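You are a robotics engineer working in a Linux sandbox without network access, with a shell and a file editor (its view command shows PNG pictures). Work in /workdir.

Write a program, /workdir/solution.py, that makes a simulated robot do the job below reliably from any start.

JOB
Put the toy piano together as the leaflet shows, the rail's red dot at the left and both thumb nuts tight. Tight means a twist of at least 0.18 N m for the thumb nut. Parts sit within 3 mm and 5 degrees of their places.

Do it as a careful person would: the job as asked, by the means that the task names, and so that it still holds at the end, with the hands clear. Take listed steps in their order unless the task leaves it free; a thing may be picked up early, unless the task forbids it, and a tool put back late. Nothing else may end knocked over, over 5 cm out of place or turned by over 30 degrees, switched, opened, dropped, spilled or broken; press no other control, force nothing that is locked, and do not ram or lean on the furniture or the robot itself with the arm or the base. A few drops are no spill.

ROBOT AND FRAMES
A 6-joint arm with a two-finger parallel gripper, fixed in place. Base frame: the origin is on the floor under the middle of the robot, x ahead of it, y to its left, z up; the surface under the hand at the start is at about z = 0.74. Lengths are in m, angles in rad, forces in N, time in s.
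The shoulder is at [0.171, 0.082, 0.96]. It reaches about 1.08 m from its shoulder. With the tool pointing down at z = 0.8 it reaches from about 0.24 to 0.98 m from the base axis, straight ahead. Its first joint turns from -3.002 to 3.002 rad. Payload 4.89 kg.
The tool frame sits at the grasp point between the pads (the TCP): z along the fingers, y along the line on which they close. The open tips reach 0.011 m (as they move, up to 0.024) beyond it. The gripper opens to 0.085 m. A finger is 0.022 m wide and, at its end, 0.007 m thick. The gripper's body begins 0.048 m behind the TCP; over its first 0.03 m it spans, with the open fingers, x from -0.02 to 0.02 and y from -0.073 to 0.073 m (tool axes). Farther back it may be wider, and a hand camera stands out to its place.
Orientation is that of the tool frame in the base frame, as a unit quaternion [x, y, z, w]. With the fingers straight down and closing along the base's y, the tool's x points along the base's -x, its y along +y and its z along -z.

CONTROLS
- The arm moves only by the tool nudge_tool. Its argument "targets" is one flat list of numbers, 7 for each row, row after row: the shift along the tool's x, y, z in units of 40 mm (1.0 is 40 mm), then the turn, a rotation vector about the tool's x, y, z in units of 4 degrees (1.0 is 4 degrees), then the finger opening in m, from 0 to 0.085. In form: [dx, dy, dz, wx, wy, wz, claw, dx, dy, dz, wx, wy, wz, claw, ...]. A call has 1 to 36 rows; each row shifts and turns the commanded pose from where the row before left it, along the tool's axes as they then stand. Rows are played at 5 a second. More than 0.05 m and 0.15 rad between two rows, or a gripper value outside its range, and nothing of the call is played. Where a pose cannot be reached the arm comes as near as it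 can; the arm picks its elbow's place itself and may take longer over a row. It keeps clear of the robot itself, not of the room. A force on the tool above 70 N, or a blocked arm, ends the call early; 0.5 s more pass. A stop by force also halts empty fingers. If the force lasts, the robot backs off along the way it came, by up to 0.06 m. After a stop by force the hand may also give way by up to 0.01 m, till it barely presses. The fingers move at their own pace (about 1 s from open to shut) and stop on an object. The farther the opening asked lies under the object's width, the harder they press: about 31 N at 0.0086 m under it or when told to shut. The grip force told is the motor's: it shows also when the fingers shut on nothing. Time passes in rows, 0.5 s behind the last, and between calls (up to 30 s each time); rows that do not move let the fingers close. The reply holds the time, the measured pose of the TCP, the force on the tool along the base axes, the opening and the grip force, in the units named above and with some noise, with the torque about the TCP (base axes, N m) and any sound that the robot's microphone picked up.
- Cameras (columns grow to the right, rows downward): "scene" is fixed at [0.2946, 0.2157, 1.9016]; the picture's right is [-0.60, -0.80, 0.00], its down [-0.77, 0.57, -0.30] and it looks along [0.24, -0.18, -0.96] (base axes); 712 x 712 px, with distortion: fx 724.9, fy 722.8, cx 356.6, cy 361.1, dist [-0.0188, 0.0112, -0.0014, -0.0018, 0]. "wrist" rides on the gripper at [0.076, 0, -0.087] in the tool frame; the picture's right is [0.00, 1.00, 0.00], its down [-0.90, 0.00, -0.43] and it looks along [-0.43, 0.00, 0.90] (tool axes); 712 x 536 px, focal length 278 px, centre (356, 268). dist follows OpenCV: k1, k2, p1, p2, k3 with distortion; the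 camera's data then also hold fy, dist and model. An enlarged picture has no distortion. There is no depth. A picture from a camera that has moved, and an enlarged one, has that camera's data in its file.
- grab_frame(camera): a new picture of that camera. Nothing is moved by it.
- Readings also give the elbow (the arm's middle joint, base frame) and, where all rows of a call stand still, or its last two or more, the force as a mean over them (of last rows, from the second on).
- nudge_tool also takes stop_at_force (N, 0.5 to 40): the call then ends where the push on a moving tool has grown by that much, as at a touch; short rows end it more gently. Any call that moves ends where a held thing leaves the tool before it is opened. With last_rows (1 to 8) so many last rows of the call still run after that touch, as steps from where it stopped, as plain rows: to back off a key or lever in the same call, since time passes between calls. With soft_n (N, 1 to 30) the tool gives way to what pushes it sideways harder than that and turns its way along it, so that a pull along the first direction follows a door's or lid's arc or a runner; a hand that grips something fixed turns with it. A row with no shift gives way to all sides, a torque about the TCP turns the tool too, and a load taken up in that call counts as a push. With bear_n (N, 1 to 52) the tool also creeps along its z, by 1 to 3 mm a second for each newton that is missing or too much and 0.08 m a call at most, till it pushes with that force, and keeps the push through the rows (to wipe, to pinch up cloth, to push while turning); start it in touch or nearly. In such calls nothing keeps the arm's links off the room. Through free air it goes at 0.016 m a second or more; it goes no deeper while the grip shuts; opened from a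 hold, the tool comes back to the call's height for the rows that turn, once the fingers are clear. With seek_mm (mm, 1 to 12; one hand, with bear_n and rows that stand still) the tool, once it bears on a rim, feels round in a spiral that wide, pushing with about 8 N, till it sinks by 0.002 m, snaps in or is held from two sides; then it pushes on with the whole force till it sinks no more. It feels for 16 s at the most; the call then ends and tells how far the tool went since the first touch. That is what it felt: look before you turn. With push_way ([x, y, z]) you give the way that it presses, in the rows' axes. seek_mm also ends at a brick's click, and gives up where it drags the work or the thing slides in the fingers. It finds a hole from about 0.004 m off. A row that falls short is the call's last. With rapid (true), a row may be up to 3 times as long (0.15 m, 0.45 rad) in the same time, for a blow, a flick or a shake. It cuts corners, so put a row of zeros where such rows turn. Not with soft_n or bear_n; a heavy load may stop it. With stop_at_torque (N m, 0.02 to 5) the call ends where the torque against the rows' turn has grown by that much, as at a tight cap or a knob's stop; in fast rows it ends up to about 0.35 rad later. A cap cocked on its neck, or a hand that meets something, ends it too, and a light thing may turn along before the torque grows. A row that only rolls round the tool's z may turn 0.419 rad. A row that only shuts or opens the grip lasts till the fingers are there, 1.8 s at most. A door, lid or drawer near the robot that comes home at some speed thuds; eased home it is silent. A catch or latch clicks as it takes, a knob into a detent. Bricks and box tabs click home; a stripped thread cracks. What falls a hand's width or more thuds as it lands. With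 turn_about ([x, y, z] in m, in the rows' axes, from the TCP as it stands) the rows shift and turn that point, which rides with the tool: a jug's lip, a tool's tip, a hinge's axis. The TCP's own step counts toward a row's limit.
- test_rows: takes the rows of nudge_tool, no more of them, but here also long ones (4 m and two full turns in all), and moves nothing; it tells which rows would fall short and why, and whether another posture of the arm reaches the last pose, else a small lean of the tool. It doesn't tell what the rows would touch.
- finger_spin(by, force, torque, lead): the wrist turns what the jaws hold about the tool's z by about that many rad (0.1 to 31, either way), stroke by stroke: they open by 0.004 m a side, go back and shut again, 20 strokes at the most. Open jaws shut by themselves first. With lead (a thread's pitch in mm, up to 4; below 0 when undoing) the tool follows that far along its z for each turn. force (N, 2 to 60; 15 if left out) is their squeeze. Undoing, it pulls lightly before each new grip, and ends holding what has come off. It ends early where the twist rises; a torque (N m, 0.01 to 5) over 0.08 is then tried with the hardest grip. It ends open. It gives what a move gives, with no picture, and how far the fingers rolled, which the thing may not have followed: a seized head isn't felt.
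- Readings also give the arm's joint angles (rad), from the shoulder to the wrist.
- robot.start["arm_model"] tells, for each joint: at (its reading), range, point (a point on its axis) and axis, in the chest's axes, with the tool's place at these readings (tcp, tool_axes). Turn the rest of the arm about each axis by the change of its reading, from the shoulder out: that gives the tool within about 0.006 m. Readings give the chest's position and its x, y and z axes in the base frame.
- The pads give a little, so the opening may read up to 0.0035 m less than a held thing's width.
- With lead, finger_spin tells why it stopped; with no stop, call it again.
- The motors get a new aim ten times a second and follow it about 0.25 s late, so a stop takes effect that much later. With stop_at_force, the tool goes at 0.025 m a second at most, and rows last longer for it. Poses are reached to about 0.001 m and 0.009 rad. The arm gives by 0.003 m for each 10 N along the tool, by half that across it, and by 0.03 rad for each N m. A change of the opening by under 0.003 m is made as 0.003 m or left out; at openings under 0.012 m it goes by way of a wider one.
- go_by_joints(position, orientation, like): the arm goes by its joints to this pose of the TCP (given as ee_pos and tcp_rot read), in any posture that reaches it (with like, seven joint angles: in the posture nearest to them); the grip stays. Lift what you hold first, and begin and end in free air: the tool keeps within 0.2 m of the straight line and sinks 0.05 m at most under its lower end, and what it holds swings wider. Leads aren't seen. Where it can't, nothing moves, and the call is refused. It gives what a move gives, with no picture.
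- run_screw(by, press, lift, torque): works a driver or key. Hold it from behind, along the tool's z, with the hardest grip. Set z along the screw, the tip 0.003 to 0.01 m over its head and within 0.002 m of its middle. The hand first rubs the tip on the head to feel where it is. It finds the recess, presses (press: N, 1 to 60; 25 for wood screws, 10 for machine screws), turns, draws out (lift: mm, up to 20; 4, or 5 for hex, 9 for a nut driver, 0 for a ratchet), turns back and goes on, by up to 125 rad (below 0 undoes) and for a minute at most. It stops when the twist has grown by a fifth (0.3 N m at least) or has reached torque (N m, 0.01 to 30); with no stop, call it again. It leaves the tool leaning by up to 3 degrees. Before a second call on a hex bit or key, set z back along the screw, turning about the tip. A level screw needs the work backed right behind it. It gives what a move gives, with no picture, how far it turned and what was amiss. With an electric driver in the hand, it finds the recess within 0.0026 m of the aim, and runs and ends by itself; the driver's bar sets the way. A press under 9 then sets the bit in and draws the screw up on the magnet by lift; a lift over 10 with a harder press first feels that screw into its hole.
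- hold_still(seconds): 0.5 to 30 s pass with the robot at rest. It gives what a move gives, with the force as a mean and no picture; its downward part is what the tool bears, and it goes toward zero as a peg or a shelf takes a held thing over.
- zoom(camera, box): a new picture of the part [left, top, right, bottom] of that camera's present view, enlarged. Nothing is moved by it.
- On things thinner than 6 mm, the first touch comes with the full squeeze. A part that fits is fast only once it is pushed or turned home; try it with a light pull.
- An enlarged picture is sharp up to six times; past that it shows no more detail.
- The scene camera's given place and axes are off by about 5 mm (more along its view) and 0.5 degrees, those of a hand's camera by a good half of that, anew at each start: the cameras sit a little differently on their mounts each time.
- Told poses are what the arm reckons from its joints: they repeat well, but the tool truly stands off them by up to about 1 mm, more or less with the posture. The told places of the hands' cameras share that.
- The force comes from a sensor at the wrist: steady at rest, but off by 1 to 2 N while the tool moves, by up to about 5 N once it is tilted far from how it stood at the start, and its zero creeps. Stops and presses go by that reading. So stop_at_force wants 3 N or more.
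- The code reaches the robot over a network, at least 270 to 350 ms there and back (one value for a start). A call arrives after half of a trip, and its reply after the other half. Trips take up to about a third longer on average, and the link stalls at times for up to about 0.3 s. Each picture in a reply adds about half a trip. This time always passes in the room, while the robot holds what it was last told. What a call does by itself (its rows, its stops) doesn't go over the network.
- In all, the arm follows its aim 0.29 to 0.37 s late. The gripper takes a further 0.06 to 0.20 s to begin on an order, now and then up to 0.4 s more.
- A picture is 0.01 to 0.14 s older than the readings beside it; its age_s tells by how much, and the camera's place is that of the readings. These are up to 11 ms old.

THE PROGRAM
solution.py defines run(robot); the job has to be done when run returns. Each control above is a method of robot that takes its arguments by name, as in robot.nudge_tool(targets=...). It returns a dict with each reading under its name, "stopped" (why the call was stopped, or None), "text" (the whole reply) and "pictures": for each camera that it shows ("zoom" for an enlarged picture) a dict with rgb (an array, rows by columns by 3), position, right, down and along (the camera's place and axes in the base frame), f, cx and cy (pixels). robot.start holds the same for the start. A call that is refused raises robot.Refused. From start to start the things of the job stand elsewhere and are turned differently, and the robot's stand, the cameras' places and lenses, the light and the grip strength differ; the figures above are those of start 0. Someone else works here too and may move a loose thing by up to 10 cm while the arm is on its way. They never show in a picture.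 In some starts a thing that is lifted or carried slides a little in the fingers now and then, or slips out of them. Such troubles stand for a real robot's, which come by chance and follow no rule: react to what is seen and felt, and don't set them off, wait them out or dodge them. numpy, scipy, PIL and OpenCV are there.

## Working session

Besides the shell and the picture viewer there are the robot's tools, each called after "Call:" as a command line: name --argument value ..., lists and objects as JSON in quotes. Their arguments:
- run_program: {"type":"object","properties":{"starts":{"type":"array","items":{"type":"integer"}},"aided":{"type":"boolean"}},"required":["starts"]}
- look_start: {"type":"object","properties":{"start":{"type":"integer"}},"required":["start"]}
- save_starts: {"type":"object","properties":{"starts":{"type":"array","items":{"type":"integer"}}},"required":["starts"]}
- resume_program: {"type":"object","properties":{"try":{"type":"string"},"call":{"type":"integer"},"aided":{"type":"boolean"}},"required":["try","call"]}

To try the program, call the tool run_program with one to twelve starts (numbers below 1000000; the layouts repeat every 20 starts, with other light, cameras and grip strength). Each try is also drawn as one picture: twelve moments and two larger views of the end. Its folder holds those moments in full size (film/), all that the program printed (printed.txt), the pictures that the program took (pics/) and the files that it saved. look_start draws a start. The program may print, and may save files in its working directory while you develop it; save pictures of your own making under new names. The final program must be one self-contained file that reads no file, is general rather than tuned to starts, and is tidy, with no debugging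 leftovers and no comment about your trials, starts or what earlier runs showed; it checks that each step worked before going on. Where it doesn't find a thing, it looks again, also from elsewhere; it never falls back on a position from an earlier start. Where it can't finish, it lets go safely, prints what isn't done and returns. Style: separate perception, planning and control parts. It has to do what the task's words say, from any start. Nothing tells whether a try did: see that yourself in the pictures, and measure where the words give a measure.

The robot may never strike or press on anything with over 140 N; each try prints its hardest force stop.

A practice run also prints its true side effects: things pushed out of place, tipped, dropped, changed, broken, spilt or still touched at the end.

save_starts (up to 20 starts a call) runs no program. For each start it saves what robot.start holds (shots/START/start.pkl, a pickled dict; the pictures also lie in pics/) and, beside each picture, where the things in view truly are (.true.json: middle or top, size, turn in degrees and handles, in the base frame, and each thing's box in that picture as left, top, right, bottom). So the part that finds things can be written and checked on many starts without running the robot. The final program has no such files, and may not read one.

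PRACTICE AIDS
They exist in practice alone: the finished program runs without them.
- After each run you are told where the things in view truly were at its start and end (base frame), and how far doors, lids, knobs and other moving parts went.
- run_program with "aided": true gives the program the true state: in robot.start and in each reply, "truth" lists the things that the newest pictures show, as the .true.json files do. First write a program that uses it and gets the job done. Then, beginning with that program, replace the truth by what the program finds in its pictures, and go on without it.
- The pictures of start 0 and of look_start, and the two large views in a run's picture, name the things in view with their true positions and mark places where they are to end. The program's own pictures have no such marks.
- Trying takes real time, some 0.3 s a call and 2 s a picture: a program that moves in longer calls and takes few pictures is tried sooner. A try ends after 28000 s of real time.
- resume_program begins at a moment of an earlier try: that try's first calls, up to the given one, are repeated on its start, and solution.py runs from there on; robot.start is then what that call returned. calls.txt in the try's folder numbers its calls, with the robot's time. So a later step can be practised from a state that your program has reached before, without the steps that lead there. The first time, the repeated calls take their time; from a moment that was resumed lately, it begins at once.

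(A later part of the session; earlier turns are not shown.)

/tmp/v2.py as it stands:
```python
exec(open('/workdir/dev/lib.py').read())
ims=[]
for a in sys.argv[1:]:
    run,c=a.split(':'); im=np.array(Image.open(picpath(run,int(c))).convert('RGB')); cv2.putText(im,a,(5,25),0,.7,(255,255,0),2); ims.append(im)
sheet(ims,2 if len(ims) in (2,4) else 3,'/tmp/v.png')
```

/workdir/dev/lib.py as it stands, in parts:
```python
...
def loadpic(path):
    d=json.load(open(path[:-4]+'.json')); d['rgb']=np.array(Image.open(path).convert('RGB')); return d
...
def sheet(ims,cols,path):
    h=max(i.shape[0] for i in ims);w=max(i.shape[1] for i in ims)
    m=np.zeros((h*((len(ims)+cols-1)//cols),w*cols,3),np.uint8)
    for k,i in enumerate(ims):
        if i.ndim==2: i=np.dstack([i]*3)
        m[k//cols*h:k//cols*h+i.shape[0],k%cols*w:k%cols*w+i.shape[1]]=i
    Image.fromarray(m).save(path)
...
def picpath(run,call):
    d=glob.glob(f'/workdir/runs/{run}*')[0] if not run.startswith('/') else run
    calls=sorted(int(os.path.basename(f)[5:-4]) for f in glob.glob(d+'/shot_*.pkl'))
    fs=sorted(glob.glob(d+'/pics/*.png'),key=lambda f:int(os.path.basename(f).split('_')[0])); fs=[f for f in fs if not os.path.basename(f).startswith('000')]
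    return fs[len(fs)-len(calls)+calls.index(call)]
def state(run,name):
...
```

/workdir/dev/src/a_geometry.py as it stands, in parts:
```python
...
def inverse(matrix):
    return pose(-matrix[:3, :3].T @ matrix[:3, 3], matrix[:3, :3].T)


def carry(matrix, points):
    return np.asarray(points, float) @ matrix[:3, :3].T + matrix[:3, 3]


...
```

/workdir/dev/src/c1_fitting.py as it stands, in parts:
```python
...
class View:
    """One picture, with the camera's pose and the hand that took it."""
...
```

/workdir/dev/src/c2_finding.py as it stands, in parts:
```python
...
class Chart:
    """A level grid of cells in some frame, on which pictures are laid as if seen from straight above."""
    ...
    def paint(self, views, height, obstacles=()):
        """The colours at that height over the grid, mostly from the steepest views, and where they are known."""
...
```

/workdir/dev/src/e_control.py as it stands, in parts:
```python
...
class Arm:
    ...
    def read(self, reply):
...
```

```bash
cd /workdir; for k in 216 207 135 213 205; do echo "## $k"; grep -h "curve\|strokes False" runs/022_start$k/notes.txt | cut -c1-420 | head -8; done; grep -h "hold_still" runs/022_*/trace.txt | head -12 | cut -c1-200
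```

```text
## 216
168   strokes False 0.28 [0.3 0.5 -0.5 -0.1 0.1 38.3] 25.70 [0.1 0.3 0.9] [-7.0 -2.0 -9.0]
186   curve 0 [-9.0 1.0 1.0] -0.12 0.6:0.00 1.7:0.08 2.7:0.11 3.6:0.14 4.4:0.19 5.3:0.17 6.2:0.21 7.5:0.21 8.3:0.19 9.5:0.24 10.2:0.26 11.5:0.29 rest [-6.0 -1.0 16.0]
198   curve 1 [-10.0 -6.0 0.0] 0.02 0.5:0.29 1.6:0.29 2.3:0.30 3.5:0.28 4.2:0.35 5.5:0.38 rest [0.0 5.0 11.0]
## 207
130   strokes False -0.59 [-0.2 0.1 0.4 0.1 -0.1 19.3] 32.00 [0.1 0.6 0.5] [-9.0 2.0 1.0]
167   curve 0 [-3.0 -4.0 -1.0] 0.09 0.8:0.26 1.8:0.26 2.8:0.26 3.9:0.24 4.6:0.22 5.9:0.24 6.7:0.22 7.9:0.20 8.8:0.16 10.0:0.19 10.8:0.14 11.8:0.17 12.8:0.16 14.2:0.13 15.0:0.14 16.0:0.08 16.9:0.11 18.0:0.10 18.9:0.08 20.0:0.06 21.0:0.06 22.0:0.05 23.3:0.00 24.2:0.06 25.2:0.08 26.0:0.11 26.9:0.16 27.9:0.18 28.7:0.20 29.8:0.23 30.7:0.28 rest [23.0 14.0 11.0]
213   curve 1 [3.0 -4.0 -1.0] 0.03 0.5:0.25 1.3:0.29 2.6:0.25 3.3:0.20 4.7:0.21 5.4:0.20 6.5:0.22 7.3:0.21 8.7:0.20 9.5:0.16 10.5:0.18 11.5:0.18 12.7:0.15 13.6:0.16 14.7:0.15 15.6:0.13 16.5:0.11 17.7:0.12 18.6:0.10 19.8:0.09 20.6:0.08 21.7:0.08 22.6:0.06 23.7:0.02 24.8:0.01 25.7:0.06 26.7:0.09 27.5:0.12 28.8:0.18 29.4:0.20 30.6:0.23 31.2:0.25 32.5:0.26 33.1:0.32 34.3:0.32 35.5:0.27 36.5:0.29 37.4:0.27 38.6:0.25 39.3:
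217   strokes False -0.93 [-0.2 0.2 0.2 0.0 -0.2 4.8] 25.60 [-0.5 -0.3 0.6] [6.0 -6.0 -4.0]
230   curve 0 [9.0 -2.0 -1.0] -0.06 0.8:0.13 1.6:0.15 2.3:0.17 3.7:0.23 4.3:0.25 5.4:0.26 6.3:0.30 rest [-7.0 6.0 17.0]
237   curve 1 [-12.0 -15.0 -19.0] 0.27 0.6:0.42 rest [21.0 14.0 29.0]
## 135
146   strokes False -0.14 [-0.1 -0.1 0.0 -0.0 0.2 28.7] 32.10 [0.5 -0.4 -0.7] [6.0 7.0 2.0]
160   curve 0 [6.0 5.0 -1.0] 0.03 0.4:0.12 1.7:0.06 2.7:0.10 3.6:0.12 4.3:0.13 5.6:0.23 6.3:0.25 7.4:0.28 rest [9.0 -15.0 6.0]
167   curve 1 [-10.0 -17.0 -24.0] 0.21 0.3:0.39 rest [-6.0 29.0 37.0]
## 213
151   strokes False 0.34 [0.0 0.5 0.2 0.1 0.0 33.7] 25.20 [0.7 -0.2 0.1] [3.0 -3.0 -23.0]
169   curve 0 [-3.0 -3.0 0.0] -0.12 0.5:0.11 1.6:0.07 2.5:0.09 3.4:0.08 4.7:0.08 5.7:0.05 6.7:-0.11 7.4:0.12 8.4:0.18 9.3:0.20 10.3:0.25 11.2:0.27 rest [20.0 -2.0 12.0]
181   curve 1 [4.0 -9.0 -3.0] 0.10 0.6:0.26 1.3:0.29 2.5:0.28 3.1:0.32 4.2:0.30 5.4:0.37 rest [-15.0 20.0 16.0]
394   strokes False 1.70 [0.0 0.5 -2.3 -0.1 0.1 -19.7] 25.60 [0.6 -0.3 0.3] [5.0 9.0 -1.0]
416   curve 0 [1.0 4.0 -1.0] -0.11 0.1:0.09 1.5:0.14 2.3:0.13 3.7:0.10 4.6:0.09 5.6:0.09 6.6:0.06 7.6:0.06 8.5:0.07 9.5:0.16 10.4:0.14 11.2:0.20 12.6:0.24 13.3:0.24 14.3:0.28 rest [-2.0 21.0 12.0]
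426   curve 1 [3.0 11.0 0.0] 0.03 0.6:0.22 1.4:0.26 2.6:0.29 3.3:0.37 rest [-19.0 8.0 14.0]
## 205
126   strokes False -0.13 [-1.1 -0.7 -0.0 0.1 0.0 30.7] 25.30 [0.8 -0.3 0.5] [2.0 -3.0 -23.0]
142   curve 0 [-1.0 -6.0 -1.0] -0.05 0.6:0.09 1.6:0.08 2.8:0.04 3.9:0.03 4.8:0.11 5.6:0.15 6.4:0.18 7.3:0.19 8.3:0.25 9.6:0.31 rest [7.0 4.0 3.0]
151   curve 1 [7.0 -18.0 -15.0] 0.10 0.6:0.35 1.3:0.36 2.6:0.41 rest [-20.0 11.0 27.0]
428   strokes False 6.77 [-0.3 0.8 -5.5 0.1 -0.3 -15.9] 25.50 [1.7 1.3 -0.4] [7.0 -5.0 -4.0]
476   curve 0 [0.0 0.0 -3.0] -0.02 0.9:0.06 1.8:0.07 2.8:0.07 3.8:0.03 4.7:0.12 5.6:0.07 6.9:0.13 7.7:0.11 8.7:0.15 9.5:0.16 10.6:0.21 11.2:0.17 12.6:0.19 13.4:0.25 14.6:0.26 15.3:0.23 16.4:0.25 17.3:0.22 18.6:0.20 19.3:0.21 20.7:0.15 21.5:0.18 22.7:0.15 23.6:0.13 24.6:0.12 25.8:0.12 26.6:0.15 27.6:0.14 28.6:0.15 29.8:0.11 30.7:0.11 31.7:0.12 32.9:0.06 33.8:0.07 34.8:0.11 35.6:0.14 36.7:0.16 37.3:0.19 38.6:0.20 39.4:
480   strokes False 6.44 [-0.3 1.0 -5.1 -0.3 0.2 -16.8] 25.50 [0.6 1.6 0.3] [5.0 -1.0 -5.0]
526   curve 0 [-1.0 5.0 -1.0] -0.01 0.9:0.03 1.9:0.03 3.0:0.03 3.9:0.07 4.7:0.07 5.6:0.07 6.8:0.11 7.7:0.11 8.8:0.13 9.5:0.13 10.6:0.16 11.9:0.19 12.6:0.19 13.5:0.19 14.9:0.18 15.5:0.20 16.6:0.20 17.5:0.18 18.5:0.15 19.8:0.11 20.9:0.11 21.8:0.09 22.8:0.10 23.9:0.08 24.7:0.09 26.0:0.06 26.9:0.04 27.9:0.05 28.8:0.04 29.8:0.02 30.8:0.03 32.0:0.01 33.0:0.00 33.9:0.02 35.0:0.04 35.8:0.09 36.8:0.09 37.8:0.11 38.6:0.12 39.8
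530   strokes False 6.11 [0.8 0.7 -4.8 -0.2 0.3 -18.7] 26.00 [0.7 1.7 0.7] [-6.0 10.0 -10.0]
149 hold_still 1 [0.00 0.00 0.00] [0.00 0.00 0.00] 0 -> [512.9 -459.8 826.7] 32.10 [0.50 -0.40 0.10] [0.06 0.05 -0.01] None{'seconds': 1.0}
151 hold_still 1 [0.00 0.00 0.00] [0.00 0.00 0.00] 0 -> [512.9 -459.8 826.7] 25.50 [0.3 0.4 1.2] [0.14 0.08 0.02] None{'seconds': 0.5}
160 hold_still 1 [0.00 0.00 0.00] [0.00 0.00 0.00] 0 -> [512.9 -459.9 826.6] 25.20 [0.30 -0.50 -0.40] [0.15 -0.10 0.05] None{'seconds': 1.0}
163 hold_still 1 [0.00 0.00 0.00] [0.00 0.00 0.00] 0 -> [511.8 -460.0 827.0] 31.20 [-3.6 1.8 0.0] [-0.10 -0.17 -0.24] None{'seconds': 1.0}
165 hold_still 1 [0.00 0.00 0.00] [0.00 0.00 0.00] 0 -> [513.2 -459.7 827.4] 25.20 [-0.1 -0.2 1.0] [-0.46 0.05 -0.03] None{'seconds': 0.5}
167 hold_still 1 [0.00 0.00 0.00] [0.00 0.00 0.00] 0 -> [513.3 -459.7 827.4] 25.20 [0.40 -0.20 -0.40] [-0.16 0.12 0.13] None{'seconds': 1.0}
129 hold_still 1 [0.00 0.00 0.00] [0.00 0.00 0.00] 0 -> [641.7 186.0 826.6] 31.50 [-0.7 0.0 0.3] [-0.01 -0.06 -0.01] None{'seconds': 1.0}
131 hold_still 1 [0.00 0.00 0.00] [0.00 0.00 0.00] 0 -> [641.6 186.1 826.6] 25.50 [0.0 0.9 0.5] [0.17 0.07 -0.06] None{'seconds': 0.5}
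142 hold_still 1 [0.00 0.00 0.00] [0.00 0.00 0.00] 0 -> [641.7 186.0 826.5] 25.30 [-1.0 0.1 1.0] [0.06 -0.02 0.02] None{'seconds': 1.0}
145 hold_still 1 [0.00 0.00 0.00] [0.00 0.00 0.00] 0 -> [641.0 185.7 826.8] 31.50 [-2.8 -1.5 1.1] [0.07 -0.18 -0.15] None{'seconds': 1.0}
147 hold_still 1 [0.00 0.00 0.00] [0.00 0.00 0.00] 0 -> [641.8 186.7 826.8] 25.30 [1.5 -0.8 0.6] [0.09 -0.02 -0.05] None{'seconds': 0.5}
151 hold_still 1 [0.00 0.00 0.00] [0.00 0.00 0.00] 0 -> [641.6 186.5 826.8] 25.50 [-0.40 -0.20 0.40] [-0.13 -0.07 0.12] None{'seconds': 1.0}
```

```bash
cd /workdir; for k in 216 207 135; do echo "## $k"; grep -v "   STOP stopped in row .*as much as was asked" runs/022_start$k/notes.txt | grep -v "strokes True\|curve" | cut -c1-150 | awk '/== left/{f=1} f' | head -32; done
```

```text
## 216
109 == left thumb nut
111 seen thumb nut 0.75 [0.28 -0.23 0.00 0.00 0.00 -0.04] None 18.00
113   still 0.09 [0.03 0.08 0.00 -0.00 0.00 -0.00]
113 SETBACK the thumb nut has been moved
120 found 1 of 1 thumb 0.84 [-396.0 81.0 8.0] [0.0 0.0 1.0]
120 found 1 of 1 music 0.79 [-239.0 50.0 39.0] [0.0 -0.0 1.0]
122 seen thumb nut 0.83 [-0.17 0.13 -0.00 -0.04 0.04 -0.48] None 18.00
124   still 0.80 [-0.13 0.08 0.02 0.06 0.02 -0.09]
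126 take [-0.34 0.00 -0.15 -0.00 0.18 -0.00] 0.20 [0.20 0.30 0.20]
129   held 0.77 [-0.3 -0.2 -0.2 -0.3 -0.5 0.0] [0.20 0.30 0.20]
129   case 0.69 0.11 [0.6 -0.7 -0.0 -0.0 -0.0 0.3]
136   low True 6 False [0.0 -0.1 6.1] [0.0 0.8 0.7] [-0.10 0.03 0.03]
137   held 0.76 [-0.05 -0.01 -0.02 -0.00 -0.02 0.00] [0.0 0.8 0.7]
137   verify [6.3]
168    STOP stopped in row 28: the torque grew by the amount asked; the commanded pose is now the measured one
168   strokes False 0.28 [0.3 0.5 -0.5 -0.1 0.1 38.3] 25.70 [0.1 0.3 0.9] [-7.0 -2.0 -9.0]
200   tighten True [0.9 -2.1 -0.7 0.3 -0.5 -46.8] None
202   check None
208   check again None
208 SETBACK the thumb nut isn't home
215 found 0 of 1
225 case 0.72 [-1.0 -3.2 2.4 -0.3 -0.4 0.1]
249 found 1 of 1 right 0.73 [4.0 -166.0 2.0] [-1.0 -0.1 -0.0]
249 found 1 of 1 sharp 0.65 [-418.0 -187.0 -3.0] [-1.0 0.0 -0.0]
249 found 0 of 1
255 found 1 of 1 right 0.81 [4.0 -167.0 1.0] [-1.0 -0.1 -0.0]
255 found 0 of 1
261 found 1 of 1 sharp 0.74 [-418.0 -188.0 -3.0] [-1.0 0.0 -0.0]
261 found 0 of 1
263 seen thumb nut 0.82 [0.1 0.5 -0.0 -0.0 -0.0 -0.6] None 18.00
265   still 0.78 [-0.03 0.27 0.01 0.01 0.01 -0.07]
267 take [-0.45 -0.00 -0.02 -0.00 0.17 0.00] 0.50 [0.1 -0.4 1.3]
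## 207
76 == left thumb nut
78 seen thumb nut 0.76 [0.7 0.5 -0.0 -0.0 0.0 -0.0] None 18.00
80   still 0.69 [0.11 -0.17 0.01 0.01 0.00 0.01]
83 take [-0.26 0.00 -0.25 -0.00 0.10 -0.00] 0.80 [0.6 -1.0 1.3]
86   held 0.67 [0.5 -0.1 0.3 0.2 -1.6 0.2] [0.9 -0.1 0.1]
86   case 0.65 0.11 [0.9 -0.8 0.1 -0.0 -0.0 -0.0]
94   low False 7 False [-0.6 -0.8 6.0] [0.7 -0.4 0.4] [0.11 0.07 -0.02]
95   held 0.69 [-0.00 -0.00 -0.00 -0.00 -0.00 0.00] [0.7 -0.4 0.4]
95   verify [6.1]
130    STOP stopped in row 13: the torque grew by the amount asked; the commanded pose is now the measured one
130   strokes False -0.59 [-0.2 0.1 0.4 0.1 -0.1 19.3] 32.00 [0.1 0.6 0.5] [-9.0 2.0 1.0]
214   tighten False [-0.2 -0.2 0.3 0.1 -0.0 35.6] None
217    STOP stopped in row 4: the torque grew by the amount asked; the commanded pose is now the measured one
217   strokes False -0.93 [-0.2 0.2 0.2 0.0 -0.2 4.8] 25.60 [-0.5 -0.3 0.6] [6.0 -6.0 -4.0]
239   tighten True [1.1 -0.7 -0.9 0.1 -0.6 -56.3] None
241   check None
247   check again None
247 SETBACK the thumb nut isn't home
254 found 0 of 1
264 case 0.73 [3.4 -0.3 -1.1 -0.1 0.1 -0.0]
288 found 1 of 1 sharp 0.66 [-375.0 -195.0 -3.0] [-1.0 0.0 -0.0]
288 found 0 of 1
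294 found 1 of 1 sharp 0.66 [-375.0 -197.0 -4.0] [-1.0 0.0 -0.0]
294 found 0 of 1
296 seen thumb nut 0.82 [0.41 -0.32 0.00 -0.00 0.00 -0.02] [0.0 0.0 1.0] 18.00
298   still 0.76 [0.13 -0.01 0.01 -0.00 0.00 0.01]
300 take [0.23 0.00 0.41 0.00 0.23 -0.00] 0.80 [-0.2 0.4 1.3]
303   held 0.67 [0.29 -0.04 0.10 0.00 -0.08 0.01] [-0.6 0.4 0.6]
305   down True [0.1 0.4 0.8 0.1 -0.0 -0.4] [0.2 0.2 1.2]
308   lies thumb nut 0.71 [-0.43 0.05 0.00 -0.00 -0.00 -0.01]
310 seen thumb nut 0.77 [0.43 -0.09 0.01 0.01 0.01 0.01] None 18.00
312   still 0.72 [-0.06 0.17 0.03 0.01 -0.00 0.01]
## 135
94 == left thumb nut
96 seen thumb nut 0.80 [0.35 -0.37 -0.00 0.00 0.00 0.35] None 18.00
98   still 0.75 [0.23 -0.18 -0.01 0.01 -0.01 0.04]
100 take [0.15 0.00 0.48 0.00 0.14 0.00] 0.30 [0.10 -0.20 -0.10]
103   held 0.71 [0.11 0.02 0.32 0.48 -0.14 0.18] [0.00 -0.40 -0.40]
103   case 0.57 0.11 [1.3 0.4 0.1 0.0 -0.0 0.0]
111   low False 7 False [-0.2 -0.0 6.6] [0.30 -0.40 0.40] [0.03 0.05 0.03]
112   held 0.74 [0.03 0.00 0.01 0.00 -0.01 -0.00] [0.30 -0.40 0.40]
112   verify [6.5]
146    STOP stopped in row 5: the torque grew by the amount asked; the commanded pose is now the measured one
146   strokes False -0.14 [-0.1 -0.1 0.0 -0.0 0.2 28.7] 32.10 [0.5 -0.4 -0.7] [6.0 7.0 2.0]
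169   tighten True [1.6 -1.0 -1.4 0.2 -0.5 -55.9] None
171   check None
177   check again None
177 SETBACK the thumb nut isn't home
184 found 0 of 1
194 case 0.69 [-2.3 2.5 -0.5 -0.2 -0.1 0.2]
218 found 7 of 7 left- 0.80 [185.0 -58.0 9.0] [-0.0 0.0 1.0] twin- 0.80 [345.0 -55.0 9.0] [0.0 -0.0 1.0] right 0.80 [238.0 -53.0 10.0] [0.0 0.0 1.0] l
218 found 3 of 3 sharp 0.65 [-436.0 -44.0 14.0] [0.0 -0.0 1.0] sharp 0.60 [-397.0 -269.0 5.0] [-0.0 -0.0 1.0] sharp 0.59 [455.0 -118.0 -3.0] [1.0 0.0 
218 found 1 of 2 thumb 0.60 [-464.0 -2.0 4.0] [-0.0 1.0 -0.0]
224 found 0 of 1
230 found 0 of 1
236 found 0 of 1
242 found 0 of 1
248 found 0 of 1
254 found 0 of 1
260 found 0 of 1
266 found 0 of 1
272 found 0 of 1
278 found 1 of 1 sharp 0.75 [454.0 -118.0 -4.0] [1.0 0.0 0.0]
278 found 0 of 1
284 found 1 of 2 thumb 0.67 [-464.0 -4.0 4.0] [-0.0 1.0 0.0]
```

```bash
cd /workdir; for k in 205 213 216 207 135; do echo "## $k"; grep -h "^[0-9]* case" runs/022_start$k/notes.txt | cut -c1-100; done;  for k in 202 205 207 208 210 213 216 219; do echo "## $k"; awk '/== white key 1/{exit} {print}' runs/020_start$k/notes.txt | cut -c1-170; done; grep -n "slipped" runs/02[02]*/notes.txt
```

```text
## 205
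12 case 0.75 [-0.5 -0.5 -7.8 -0.4 -0.1 0.3]
178 case 0.75 [-0.4 -0.4 -7.9 -0.4 -0.1 0.2]
224 case 0.75 [-0.5 -0.4 -7.8 -0.4 -0.1 0.2]
342 case 0.75 [-0.2 -0.1 -8.0 -0.4 -0.2 0.3]
854 case 0.54 [-2.2 -1.1 -1.2 -0.1 0.0 0.9]
955 case 0.51 [-1.3 -2.0 -2.0 -0.4 -0.0 0.4]
## 213
12 case 0.78 [2.0 0.1 -0.2 0.0 0.1 0.2]
208 case 0.77 [2.0 0.3 -0.1 0.1 0.2 0.1]
304 case 0.76 [2.2 0.3 -0.2 0.1 0.1 0.3]
453 case 0.76 [2.1 0.4 -0.2 0.1 0.1 0.2]
488 case 0.77 [2.2 0.5 -0.5 0.0 0.1 0.1]
## 216
12 case 0.75 [-1.3 -3.3 2.4 -0.3 -0.3 0.1]
225 case 0.72 [-1.0 -3.2 2.4 -0.3 -0.4 0.1]
286 case 0.73 [-1.0 -3.1 2.4 -0.2 -0.4 0.1]
417 case 0.73 [-1.2 -3.0 2.0 -0.3 -0.4 0.1]
519 case 0.55 [-0.2 -2.3 -0.1 -0.3 -0.7 0.3]
## 207
12 case 0.74 [3.4 -0.4 -0.7 -0.1 0.1 0.0]
264 case 0.73 [3.4 -0.3 -1.1 -0.1 0.1 -0.0]
397 case 0.73 [3.2 -0.3 -1.2 -0.1 0.2 -0.3]
497 case 0.61 [1.5 5.8 -14.3 0.1 0.6 -0.2]
567 case 0.62 [1.4 5.7 -14.4 0.0 0.7 -0.6]
632 case 0.61 [1.4 5.5 -14.2 0.0 0.7 -0.5]
## 135
12 case 0.70 [-2.4 2.2 -1.0 -0.3 0.0 -0.0]
194 case 0.69 [-2.3 2.5 -0.5 -0.2 -0.1 0.2]
401 case 0.70 [-2.3 2.2 -0.6 -0.3 0.0 -0.1]
496 case 0.42 [-2.6 -3.1 13.3 -0.4 -0.0 0.2]
508 case 0.68 [-2.6 2.2 -0.7 -0.2 0.0 -0.1]
583 case 0.69 [-2.4 2.2 -0.8 -0.2 -0.0 0.0]
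## 202
12 case 0.77 [-0.7 3.2 3.9 0.1 -0.2 0.1]
36 found 1 of 1 rail 0.94 [280.0 45.0 8.0] [-0.0 0.0 1.0]
36 found 8 of 8
36 found 5 of 5
36 found 2 of 2
36 found 1 of 1 music 0.93 [-240.0 50.0 38.0] [-0.0 0.0 1.0]
## 205
12 case 0.74 [-0.5 -0.4 -7.7 -0.4 -0.1 0.2]
36 found 1 of 1 rail 0.88 [314.0 76.0 9.0] [0.0 0.0 1.0]
36 found 8 of 8
36 found 5 of 5
36 found 2 of 2 thumb 0.65 [-264.0 84.0 8.0] [0.0 -0.0 1.0]
36 found 1 of 1 music 0.91 [-240.0 48.0 39.0] [0.0 -0.0 1.0]
## 207
12 case 0.74 [3.4 -0.3 -0.8 -0.1 0.0 0.1]
36 found 1 of 1 rail 0.88 [292.0 75.0 8.0] [0.0 0.0 1.0]
36 found 8 of 8 twin- 0.79 [325.0 -63.0 9.0] [-0.0 0.0 1.0] plain 0.77 [271.0 -63.0 8.0] [-0.0 0.0 1.0] left- 0.75 [-323.0 -67.0 9.0] [0.0 0.0 1.0]
36 found 4 of 5
36 found 2 of 2
36 found 1 of 1 music 0.74 [-240.0 48.0 38.0] [0.0 -0.0 1.0]
42 found 0 of 1
48 found 0 of 1
54 found 1 of 1 sharp 0.62 [-401.0 -149.0 1.0] [-1.0 0.0 0.0]
## 208
12 case 0.75 [-1.5 -0.4 -2.0 -0.6 0.3 0.2]
36 found 1 of 1 rail 0.79 [359.0 72.0 8.0] [-0.0 0.0 1.0]
36 found 8 of 8 right 0.67 [26.0 -160.0 1.0] [-1.0 -0.1 0.0]
36 found 4 of 5 sharp 0.73 [-481.0 -32.0 -4.0] [1.0 -0.0 0.0]
36 found 2 of 2
36 found 1 of 1 music 0.85 [-240.0 49.0 39.0] [0.0 -0.0 1.0]
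42 found 1 of 1 right 0.80 [26.0 -160.0 1.0] [-1.0 -0.1 0.0]
42 found 0 of 1
48 found 1 of 2 sharp 0.80 [-481.0 -32.0 -4.0] [1.0 -0.0 0.0]
72 found 1 of 1 right 0.75 [26.0 -160.0 1.0] [-1.0 -0.1 0.0]
72 found 1 of 2 sharp 0.67 [-481.0 -31.0 -4.0] [1.0 -0.0 0.0]
78 found 1 of 1 right 0.76 [26.0 -160.0 1.0] [-1.0 -0.1 0.0]
78 found 0 of 1
84 found 1 of 2 sharp 0.80 [-481.0 -32.0 -4.0] [1.0 -0.0 0.0]
## 210
12 case 0.75 [0.7 -2.5 0.2 -0.1 -0.0 0.1]
36 found 1 of 1 rail 0.94 [280.0 46.0 8.0] [0.0 0.0 1.0]
36 found 8 of 8
36 found 4 of 5
36 found 2 of 2
36 found 1 of 1 music 0.91 [-240.0 49.0 39.0] [0.0 -0.0 1.0]
60 found 1 of 1 plain 0.80 [271.0 -65.0 10.0] [-0.0 0.0 1.0]
60 found 1 of 1 sharp 0.84 [-430.0 -166.0 10.0] [-0.0 -0.1 1.0]
60 found 1 of 1 thumb 0.77 [-471.0 10.0 1.0] [0.1 -0.2 1.0]
72 found 1 of 1 thumb 0.84 [-470.0 9.0 0.0] [0.1 -0.3 0.9]
## 213
12 case 0.79 [2.0 0.2 -0.3 0.0 0.1 0.2]
36 found 1 of 1 rail 0.84 [332.0 106.0 8.0] [0.0 -0.0 1.0]
36 found 8 of 8
36 found 4 of 5
36 found 2 of 2
36 found 1 of 1 music 0.90 [-240.0 49.0 39.0] [-0.0 -0.0 1.0]
60 found 1 of 1 sharp 0.76 [-446.0 -66.0 14.0] [-0.0 0.0 1.0]
## 216
12 case 0.75 [-1.2 -3.4 2.4 -0.3 -0.3 0.1]
36 found 1 of 1 rail 0.94 [280.0 45.0 8.0] [-0.0 0.0 1.0]
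36 found 8 of 8 right 0.73 [-17.0 -158.0 2.0] [-1.0 -0.1 0.0]
36 found 4 of 5
36 found 2 of 2
36 found 1 of 1 music 0.88 [-240.0 50.0 39.0] [-0.0 -0.0 1.0]
42 found 1 of 1 right 0.86 [-17.0 -158.0 2.0] [-1.0 -0.1 0.0]
42 found 0 of 1
66 found 1 of 1 right 0.82 [-17.0 -158.0 2.0] [-1.0 -0.1 -0.0]
66 found 1 of 1 sharp 0.70 [-439.0 -150.0 -2.0] [-1.0 0.0 -0.0]
72 found 1 of 1 right 0.86 [-17.0 -158.0 1.0] [-1.0 -0.1 0.0]
78 found 1 of 1 sharp 0.75 [-439.0 -149.0 -4.0] [-1.0 0.0 -0.0]
## 219
12 case 0.73 [0.5 -4.0 -0.5 -0.3 -0.1 0.1]
36 found 1 of 1 rail 0.79 [330.0 77.0 9.0] [-0.0 0.0 1.0]
36 found 8 of 8 twin- 0.79 [325.0 -64.0 9.0] [-0.0 0.0 1.0]
36 found 5 of 5
36 found 1 of 2
36 found 1 of 1 music 0.81 [-239.0 48.0 40.0] [-0.0 -0.0 1.0]
42 found 0 of 1
66 found 3 of 3 twin- 0.78 [-165.0 -66.0 10.0] [-0.0 -0.0 1.0] twin- 0.77 [-271.0 -67.0 10.0] [0.0 0.0 1.0] twin- 0.76 [325.0 -63.0 9.0] [-0.0 0.0 1.0]
66 found 0 of 1
72 found 0 of 1
78 found 0 of 1
84 found 0 of 1
runs/020_start207/notes.txt:210:495 SETBACK the part slipped out of the fingers
runs/020_start210/notes.txt:67:205 SETBACK the part slipped out of the fingers
runs/020_start210/notes.txt:73:221 SETBACK the part slipped out of the fingers
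runs/020_start216/notes.txt:91:261 SETBACK the part slipped out of the fingers
runs/020_start216/notes.txt:340:876 SETBACK the part slipped out of the fingers
runs/020_start216/notes.txt:486:1286 SETBACK the part slipped out of the fingers
runs/022_start135/notes.txt:177:479 SETBACK the part slipped out of the fingers
runs/022_start135/notes.txt:198:566 SETBACK the part slipped out of the fingers
runs/022_start216/notes.txt:75:269 SETBACK the part slipped out of the fingers
```

```bash
cd /workdir; cat > /tmp/t11.py <<'EOF'
exec(open('/workdir/dev/lib.py').read())
ims=[]
for run in sys.argv[1:]:
    b=state(run,'survey'); k=int(run.split('start')[1])
    d=glob.glob(f'/workdir/runs/{run}')[0]
    calls=[c for c in sorted(int(os.path.basename(f)[5:-4]) for f in glob.glob(d+'/shot_*.pkl')) if 12<c<=36]
    views=[View(loadpic(picpath(run,c)),85,b.lens) for c in calls]
    ch=Chart(b.case.pose,(-580,580),(-340,170),1.0)
    col,known=ch.paint(views,10,[b.case]); im=np.ascontiguousarray(col[::-1].astype(np.uint8))
    for p in b.loose:
        x,y=carry(inverse(b.case.pose),p.middle)[:2]; cv2.circle(im,(int(x+580),int(170-y)),5,(255,0,255),-1)
    cv2.putText(im,run,(5,25),0,.7,(255,255,0),2); ims.append(im)
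sheet(ims,1,'/tmp/v.png')
EOF
python3 /tmp/t11.py 020_start208 020_start219 020_start213
```

```text
(no output)
```

View /tmp/v.png

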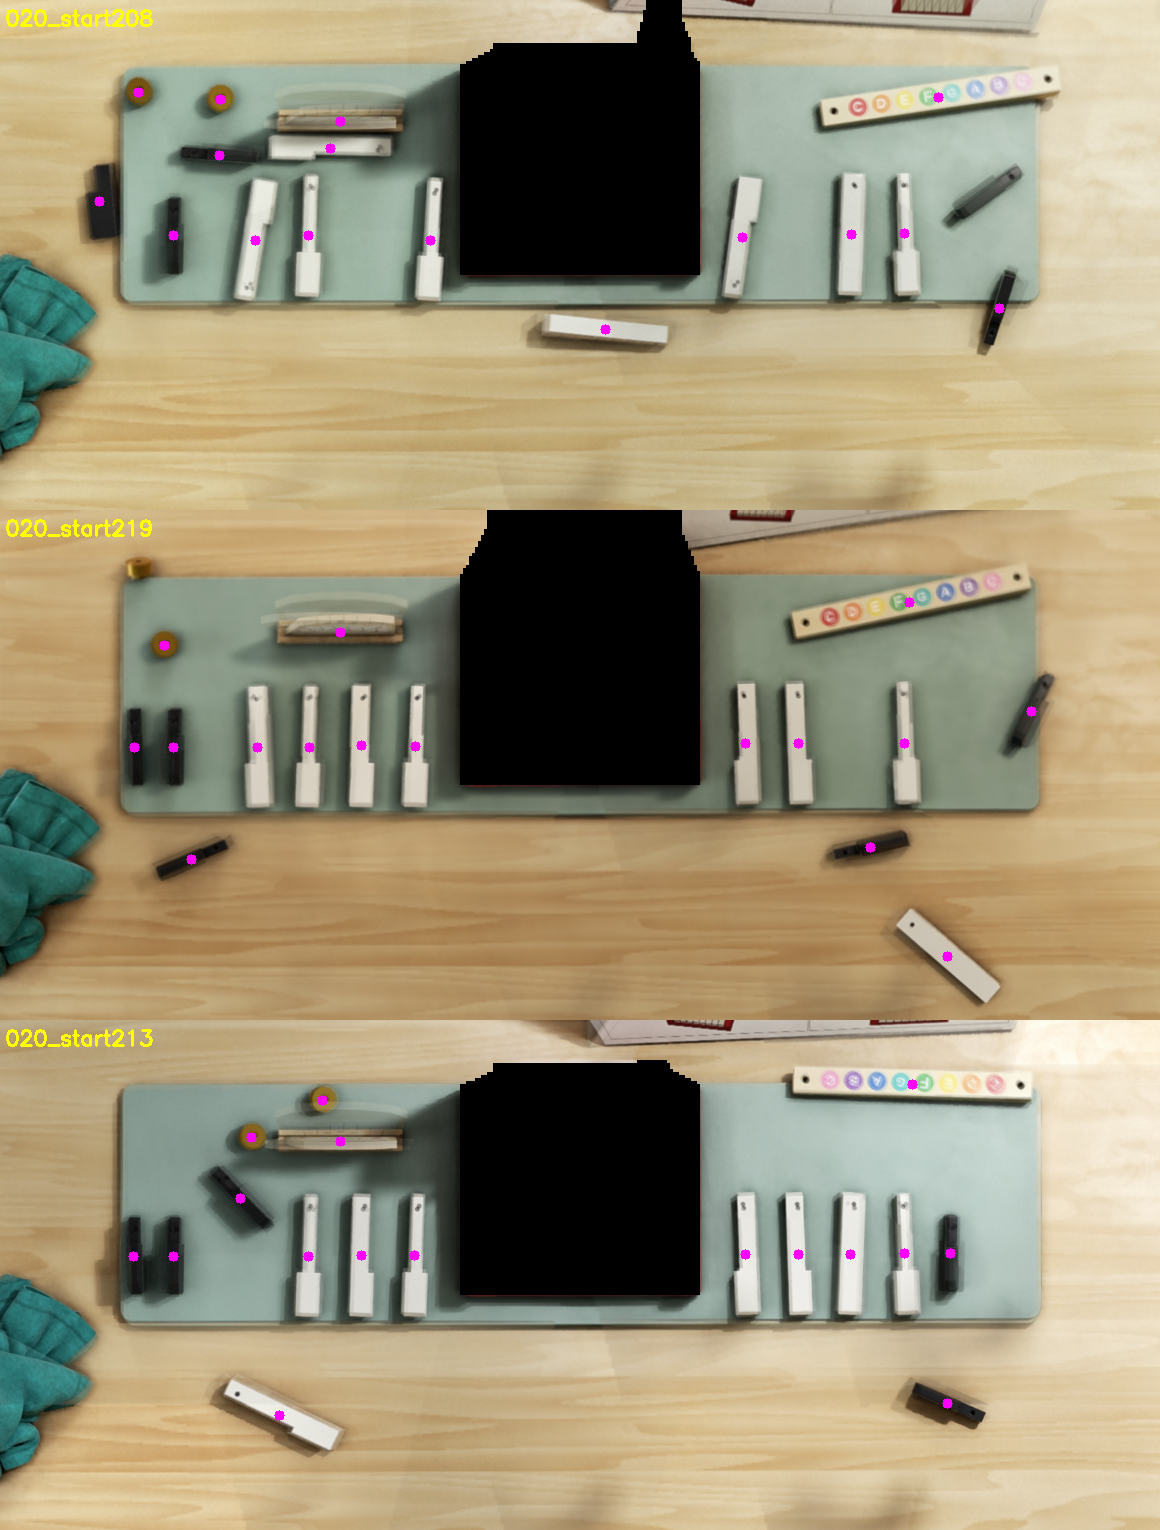

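```bash
cd /workdir; sed -n 62,82p runs/020_start210/notes.txt | cut -c1-150; sed -n 205,216p runs/020_start207/notes.txt | cut -c1-150; sed -n 86,96p runs/020_start216/notes.txt | cut -c1-150;  sed -n 172,203p runs/022_start135/notes.txt | cut -c1-150; sed -n 72,80p runs/022_start216/notes.txt | cut -c1-150; ls runs/020_start210/shot_2[0-3]* runs/020_start207/shot_{49,50}* runs/020_start216/shot_2[67]* runs/022_start135/shot_{48,57}* runs/022_start216/shot_27* | tr '\n' ' ' | sed 's/runs\/0//g;s/.pkl//g'
```

```text
197 == white key 7
199 seen left-notched key 0.98 [0.41 -0.06 0.01 -0.02 -0.01 -0.06] None 18.00
201   still 0.93 [0.00 0.01 0.13 0.01 -0.04 -0.04]
203 take [0.6 0.0 -0.8 -0.0 -0.3 0.0] 0.20 [0.40 0.00 0.20]
205    STOP stopped in row 6: the held thing left the tool; the commanded pose is now the measured one
205 SETBACK the part slipped out of the fingers
212 found 1 of 1 left- 0.91 [-330.0 -65.0 9.0] [-0.0 0.0 1.0]
214 seen left-notched key 0.98 [0.10 0.23 0.22 0.07 -0.01 -0.02] None 18.00
216   still 0.93 [-0.03 -0.29 0.01 -0.05 -0.01 -0.01]
219 take [-0.18 0.00 0.03 -0.00 -0.35 -0.00] 0.20 [-0.10 -0.20 0.00]
221    STOP stopped in row 13: the held thing left the tool; the commanded pose is now the measured one
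221 SETBACK the part slipped out of the fingers
228 found 1 of 1 left- 0.89 [-139.0 -50.0 9.0] [-0.0 0.0 1.0]
228 SETBACK there is no left-notched key that can be taken
239 case 0.70 [0.5 -3.0 0.0 -0.3 0.1 -0.2]
263 found 1 of 1 thumb 0.76 [-470.0 12.0 0.0] [0.1 -0.3 0.9]
269 found 1 of 1 thumb 0.86 [-470.0 12.0 0.0] [0.1 -0.3 0.9]
269 SETBACK there is no left-notched key that can be taken
280 case 0.70 [0.5 -2.7 0.2 -0.2 0.1 -0.1]
304 found 1 of 1 thumb 0.80 [-470.0 11.0 0.0] [0.1 -0.3 0.9]
310 found 1 of 1 thumb 0.84 [-470.0 11.0 -0.0] [0.1 -0.3 0.9]
485   down True [-0.09 0.20 0.27 0.14 -0.31 -0.05] [0.40 -0.20 0.50]
488   lies sharp key 0.91 [0.7 0.2 0.7 0.1 0.1 -0.9]
490 seen sharp key 0.83 [0.1 0.6 -0.0 -0.0 0.1 0.1] None 18.00
492   still 0.78 [-0.26 -0.01 -0.07 -0.10 0.00 -0.06]
494 take [-0.33 0.00 -0.09 0.00 -0.28 0.00] 0.00 [-0.1 -0.9 1.0]
495 SETBACK the part slipped out of the fingers
496    STOP stopped in row 1: the held thing left the tool; the commanded pose is now the measured one
502 found 1 of 1 sharp 0.78 [-109.0 -196.0 5.0] [-0.0 0.0 1.0]
504 seen sharp key 0.76 [0.08 0.11 -0.00 0.01 0.06 -0.18] None 18.00
506   still 0.79 [-0.27 0.05 -0.09 -0.03 0.00 -0.07]
508 take [-0.9 -0.0 -0.2 -0.0 -0.2 0.0] 0.00 [-0.1 0.5 0.6]
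511   held 0.65 [0.4 -0.1 -0.9 -0.5 0.1 0.9] [0.1 -0.1 0.9]
253 found 1 of 1 left- 0.97 [-271.0 -44.0 9.0] [-0.0 0.0 1.0]
255 seen left-notched key 0.98 [-0.10 -0.07 0.14 0.03 -0.01 -0.09] None 18.00
257   still 0.91 [-0.2 -0.6 -0.0 -0.0 -0.0 -0.0]
259 take [-0.09 -0.00 0.31 0.00 -0.30 0.00] 0.00 [-0.3 0.1 0.6]
261    STOP stopped in row 5: the held thing left the tool; the commanded pose is now the measured one
261 SETBACK the part slipped out of the fingers
268 found 1 of 1 left- 0.95 [-270.0 -53.0 9.0] [-0.0 0.0 1.0]
270 seen left-notched key 0.98 [-0.23 -0.20 0.09 0.02 -0.02 -0.03] None 18.00
272   still 0.92 [-0.11 -0.07 0.09 0.02 -0.04 -0.00]
274 take [-0.33 0.00 0.13 -0.00 0.09 0.00] 0.00 [-0.3 0.5 1.9]
277   held 0.80 [0.10 -0.02 -0.00 0.00 0.02 -0.04] [0.1 0.4 0.8]
475    STOP stopped in row 2: the force on the tool changed by as much as was asked; the commanded pose now lies on the row's line, as far along as th
477   held 0.76 [-0.02 0.00 -0.00 0.00 0.01 0.00] [0.3 0.5 -1.5]
477   case 0.20 0.08 [11.0 -1.2 -7.5 -0.0 -0.0 -0.0]
477 SETBACK the case isn't where it was
479    STOP stopped in row 10: the held thing left the tool; the commanded pose is now the measured one
479 SETBACK the part slipped out of the fingers
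486 found 0 of 2
496 case 0.42 [-2.6 -3.1 13.3 -0.4 -0.0 0.2]
508 case 0.68 [-2.6 2.2 -0.7 -0.2 0.0 -0.1]
532 found 1 of 1 sharp 0.68 [454.0 -120.0 -2.0] [1.0 -0.1 -0.1]
532 found 1 of 2 thumb 0.64 [-42.0 -200.0 4.0] [-0.0 1.0 0.0]
532 found 1 of 1 music 0.82 [-230.0 16.0 39.0] [-0.0 -0.0 1.0]
538 found 1 of 1 sharp 0.76 [453.0 -121.0 -4.0] [1.0 -0.0 -0.0]
538 found 0 of 1
544 found 1 of 2 thumb 0.66 [-42.0 -200.0 3.0] [-0.0 1.0 0.0]
546 seen thumb nut 0.65 [0.1 -0.0 0.6 0.1 0.1 -0.0] [0.0 0.0 1.0] 18.00
548   still 0.66 [0.08 -0.01 -0.03 0.03 0.05 -0.01]
550 take [0.34 0.00 -0.19 -0.00 0.05 -0.00] 0.90 [1.0 0.4 -0.8]
553   held 0.65 [-0.6 -0.1 0.5 0.9 -0.5 0.5] [-0.6 -0.6 0.1]
555    STOP stopped in row 9: the force on the tool changed by as much as was asked; the commanded pose now lies on the row's line, as far along as th
555   down True [-0.5 0.1 -0.9 -0.1 -0.0 0.0] [-0.2 -0.2 1.2]
558   lies thumb nut 0.71 [-0.2 3.4 -0.2 -0.0 -0.0 0.0]
560 seen thumb nut 0.72 [-0.1 -3.2 0.0 0.0 0.0 0.0] None 18.00
562   still 0.71 [0.23 0.06 0.02 0.01 -0.00 0.02]
564 take [-0.33 -0.00 0.03 0.00 0.00 -0.00] 0.90 [0.40 0.00 -0.10]
566    STOP stopped in row 13: the held thing left the tool; the commanded pose is now the measured one
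566 SETBACK the part slipped out of the fingers
573 found 0 of 2
583 case 0.69 [-2.4 2.2 -0.8 -0.2 -0.0 0.0]
607 found 1 of 1 sharp 0.60 [455.0 -118.0 -4.0] [1.0 -0.0 -0.0]
607 found 0 of 2
613 found 1 of 1 sharp 0.77 [454.0 -119.0 -4.0] [1.0 -0.0 -0.0]
265   still 0.78 [-0.03 0.27 0.01 0.01 0.01 -0.07]
267 take [-0.45 -0.00 -0.02 -0.00 0.17 0.00] 0.50 [0.1 -0.4 1.3]
269    STOP stopped in row 11: the held thing left the tool; the commanded pose is now the measured one
269 SETBACK the part slipped out of the fingers
276 found 1 of 2
276 found 1 of 1 music 0.77 [-233.0 25.0 38.0] [0.0 -0.0 1.0]
286 case 0.73 [-1.0 -3.1 2.4 -0.2 -0.4 0.1]
310 found 1 of 1 right 0.76 [4.0 -166.0 1.0] [-1.0 -0.1 -0.0]
310 found 1 of 1 sharp 0.72 [-418.0 -188.0 -3.0] [-1.0 0.0 -0.0]
20_start207/shot_490 20_start207/shot_492 20_start207/shot_498 20_start207/shot_50 20_start207/shot_500 20_start207/shot_502 20_start207/shot_504 20_start207/shot_506 20_start210/shot_20 20_start210/shot_201 20_start210/shot_208 20_start210/shot_210 20_start210/shot_212 20_start210/shot_214 20_start210/shot_216 20_start210/shot_22 20_start210/shot_224 20_start210/shot_226 20_start210/shot_228 20_start210/shot_231 20_start210/shot_233 20_start210/shot_235 20_start210/shot_237 20_start210/shot_239 20_start216/shot_26 20_start216/shot_264 20_start216/shot_266 20_start216/shot_268 20_start216/shot_270 20_start216/shot_272 20_start216/shot_277 22_start135/shot_48 22_start135/shot_482 22_start135/shot_484 22_start135/shot_486 22_start135/shot_488 22_start135/shot_57 22_start135/shot_571 22_start135/shot_573 22_start135/shot_575 22_start135/shot_577 22_start135/shot_579 22_start216/shot_272 22_start216/shot_274 22_start216/shot_276 22_start216/shot_278 
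```

```bash
cd /workdir; python3 /tmp/v2.py 022_start135:569 022_start135:571 022_start135:573 022_start216:272 022_start216:274 022_start216:276; sed -n 80,100p runs/022_start216/notes.txt | cut -c1-150
```

```text
310 found 1 of 1 sharp 0.72 [-418.0 -188.0 -3.0] [-1.0 0.0 -0.0]
310 found 0 of 1
316 found 1 of 1 right 0.84 [4.0 -167.0 1.0] [-1.0 -0.1 0.0]
316 found 0 of 1
322 found 1 of 1 sharp 0.70 [-418.0 -189.0 -3.0] [-1.0 0.0 -0.0]
322 found 0 of 1
324 seen thumb nut 0.82 [-0.1 -0.1 -0.0 -0.0 0.0 -0.6] None 18.00
326   still 0.79 [-0.07 -0.17 0.01 0.03 0.02 -0.09]
329 take [-0.02 -0.00 0.31 -0.00 0.37 -0.00] 0.20 [0.1 -0.4 1.3]
332   held 0.76 [0.03 -0.01 0.00 -0.01 -0.04 0.00] [-0.10 -0.20 0.20]
332   case 0.57 0.11 [-0.0 -1.0 0.1 -0.0 -0.0 0.1]
333    STOP stopped in row 3: the force on the tool changed by as much as was asked; the commanded pose now lies on the row's line, as far along as th
335   held 0.77 [-0.00 -0.01 -0.01 -0.00 -0.02 0.00] [0.00 -0.10 0.50]
335   case 0.67 0.10 [0.31 -0.08 0.11 -0.00 -0.00 0.25]
337    STOP stopped in row 3: the force on the tool changed by as much as was asked; the commanded pose now lies on the row's line, as far along as th
337   low True 1 False [-0.4 0.8 14.8] [-0.2 0.1 1.3] [0.00 -0.05 0.01]
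339   held 0.78 [-0.01 -0.01 -0.01 -0.00 -0.01 0.00] [-0.20 0.00 0.40]
339   case 0.66 0.10 [0.06 0.06 0.01 0.00 -0.00 0.01]
342    STOP stopped in row 3: the force on the tool changed by as much as was asked; the commanded pose now lies on the row's line, as far along as th
342   low True 2 False [-0.4 0.1 14.8] [-0.2 -0.2 1.3] [-0.01 -0.08 0.00]
344   held 0.78 [0.01 -0.01 -0.01 -0.00 -0.01 0.00] [0.00 -0.50 -0.30]
```

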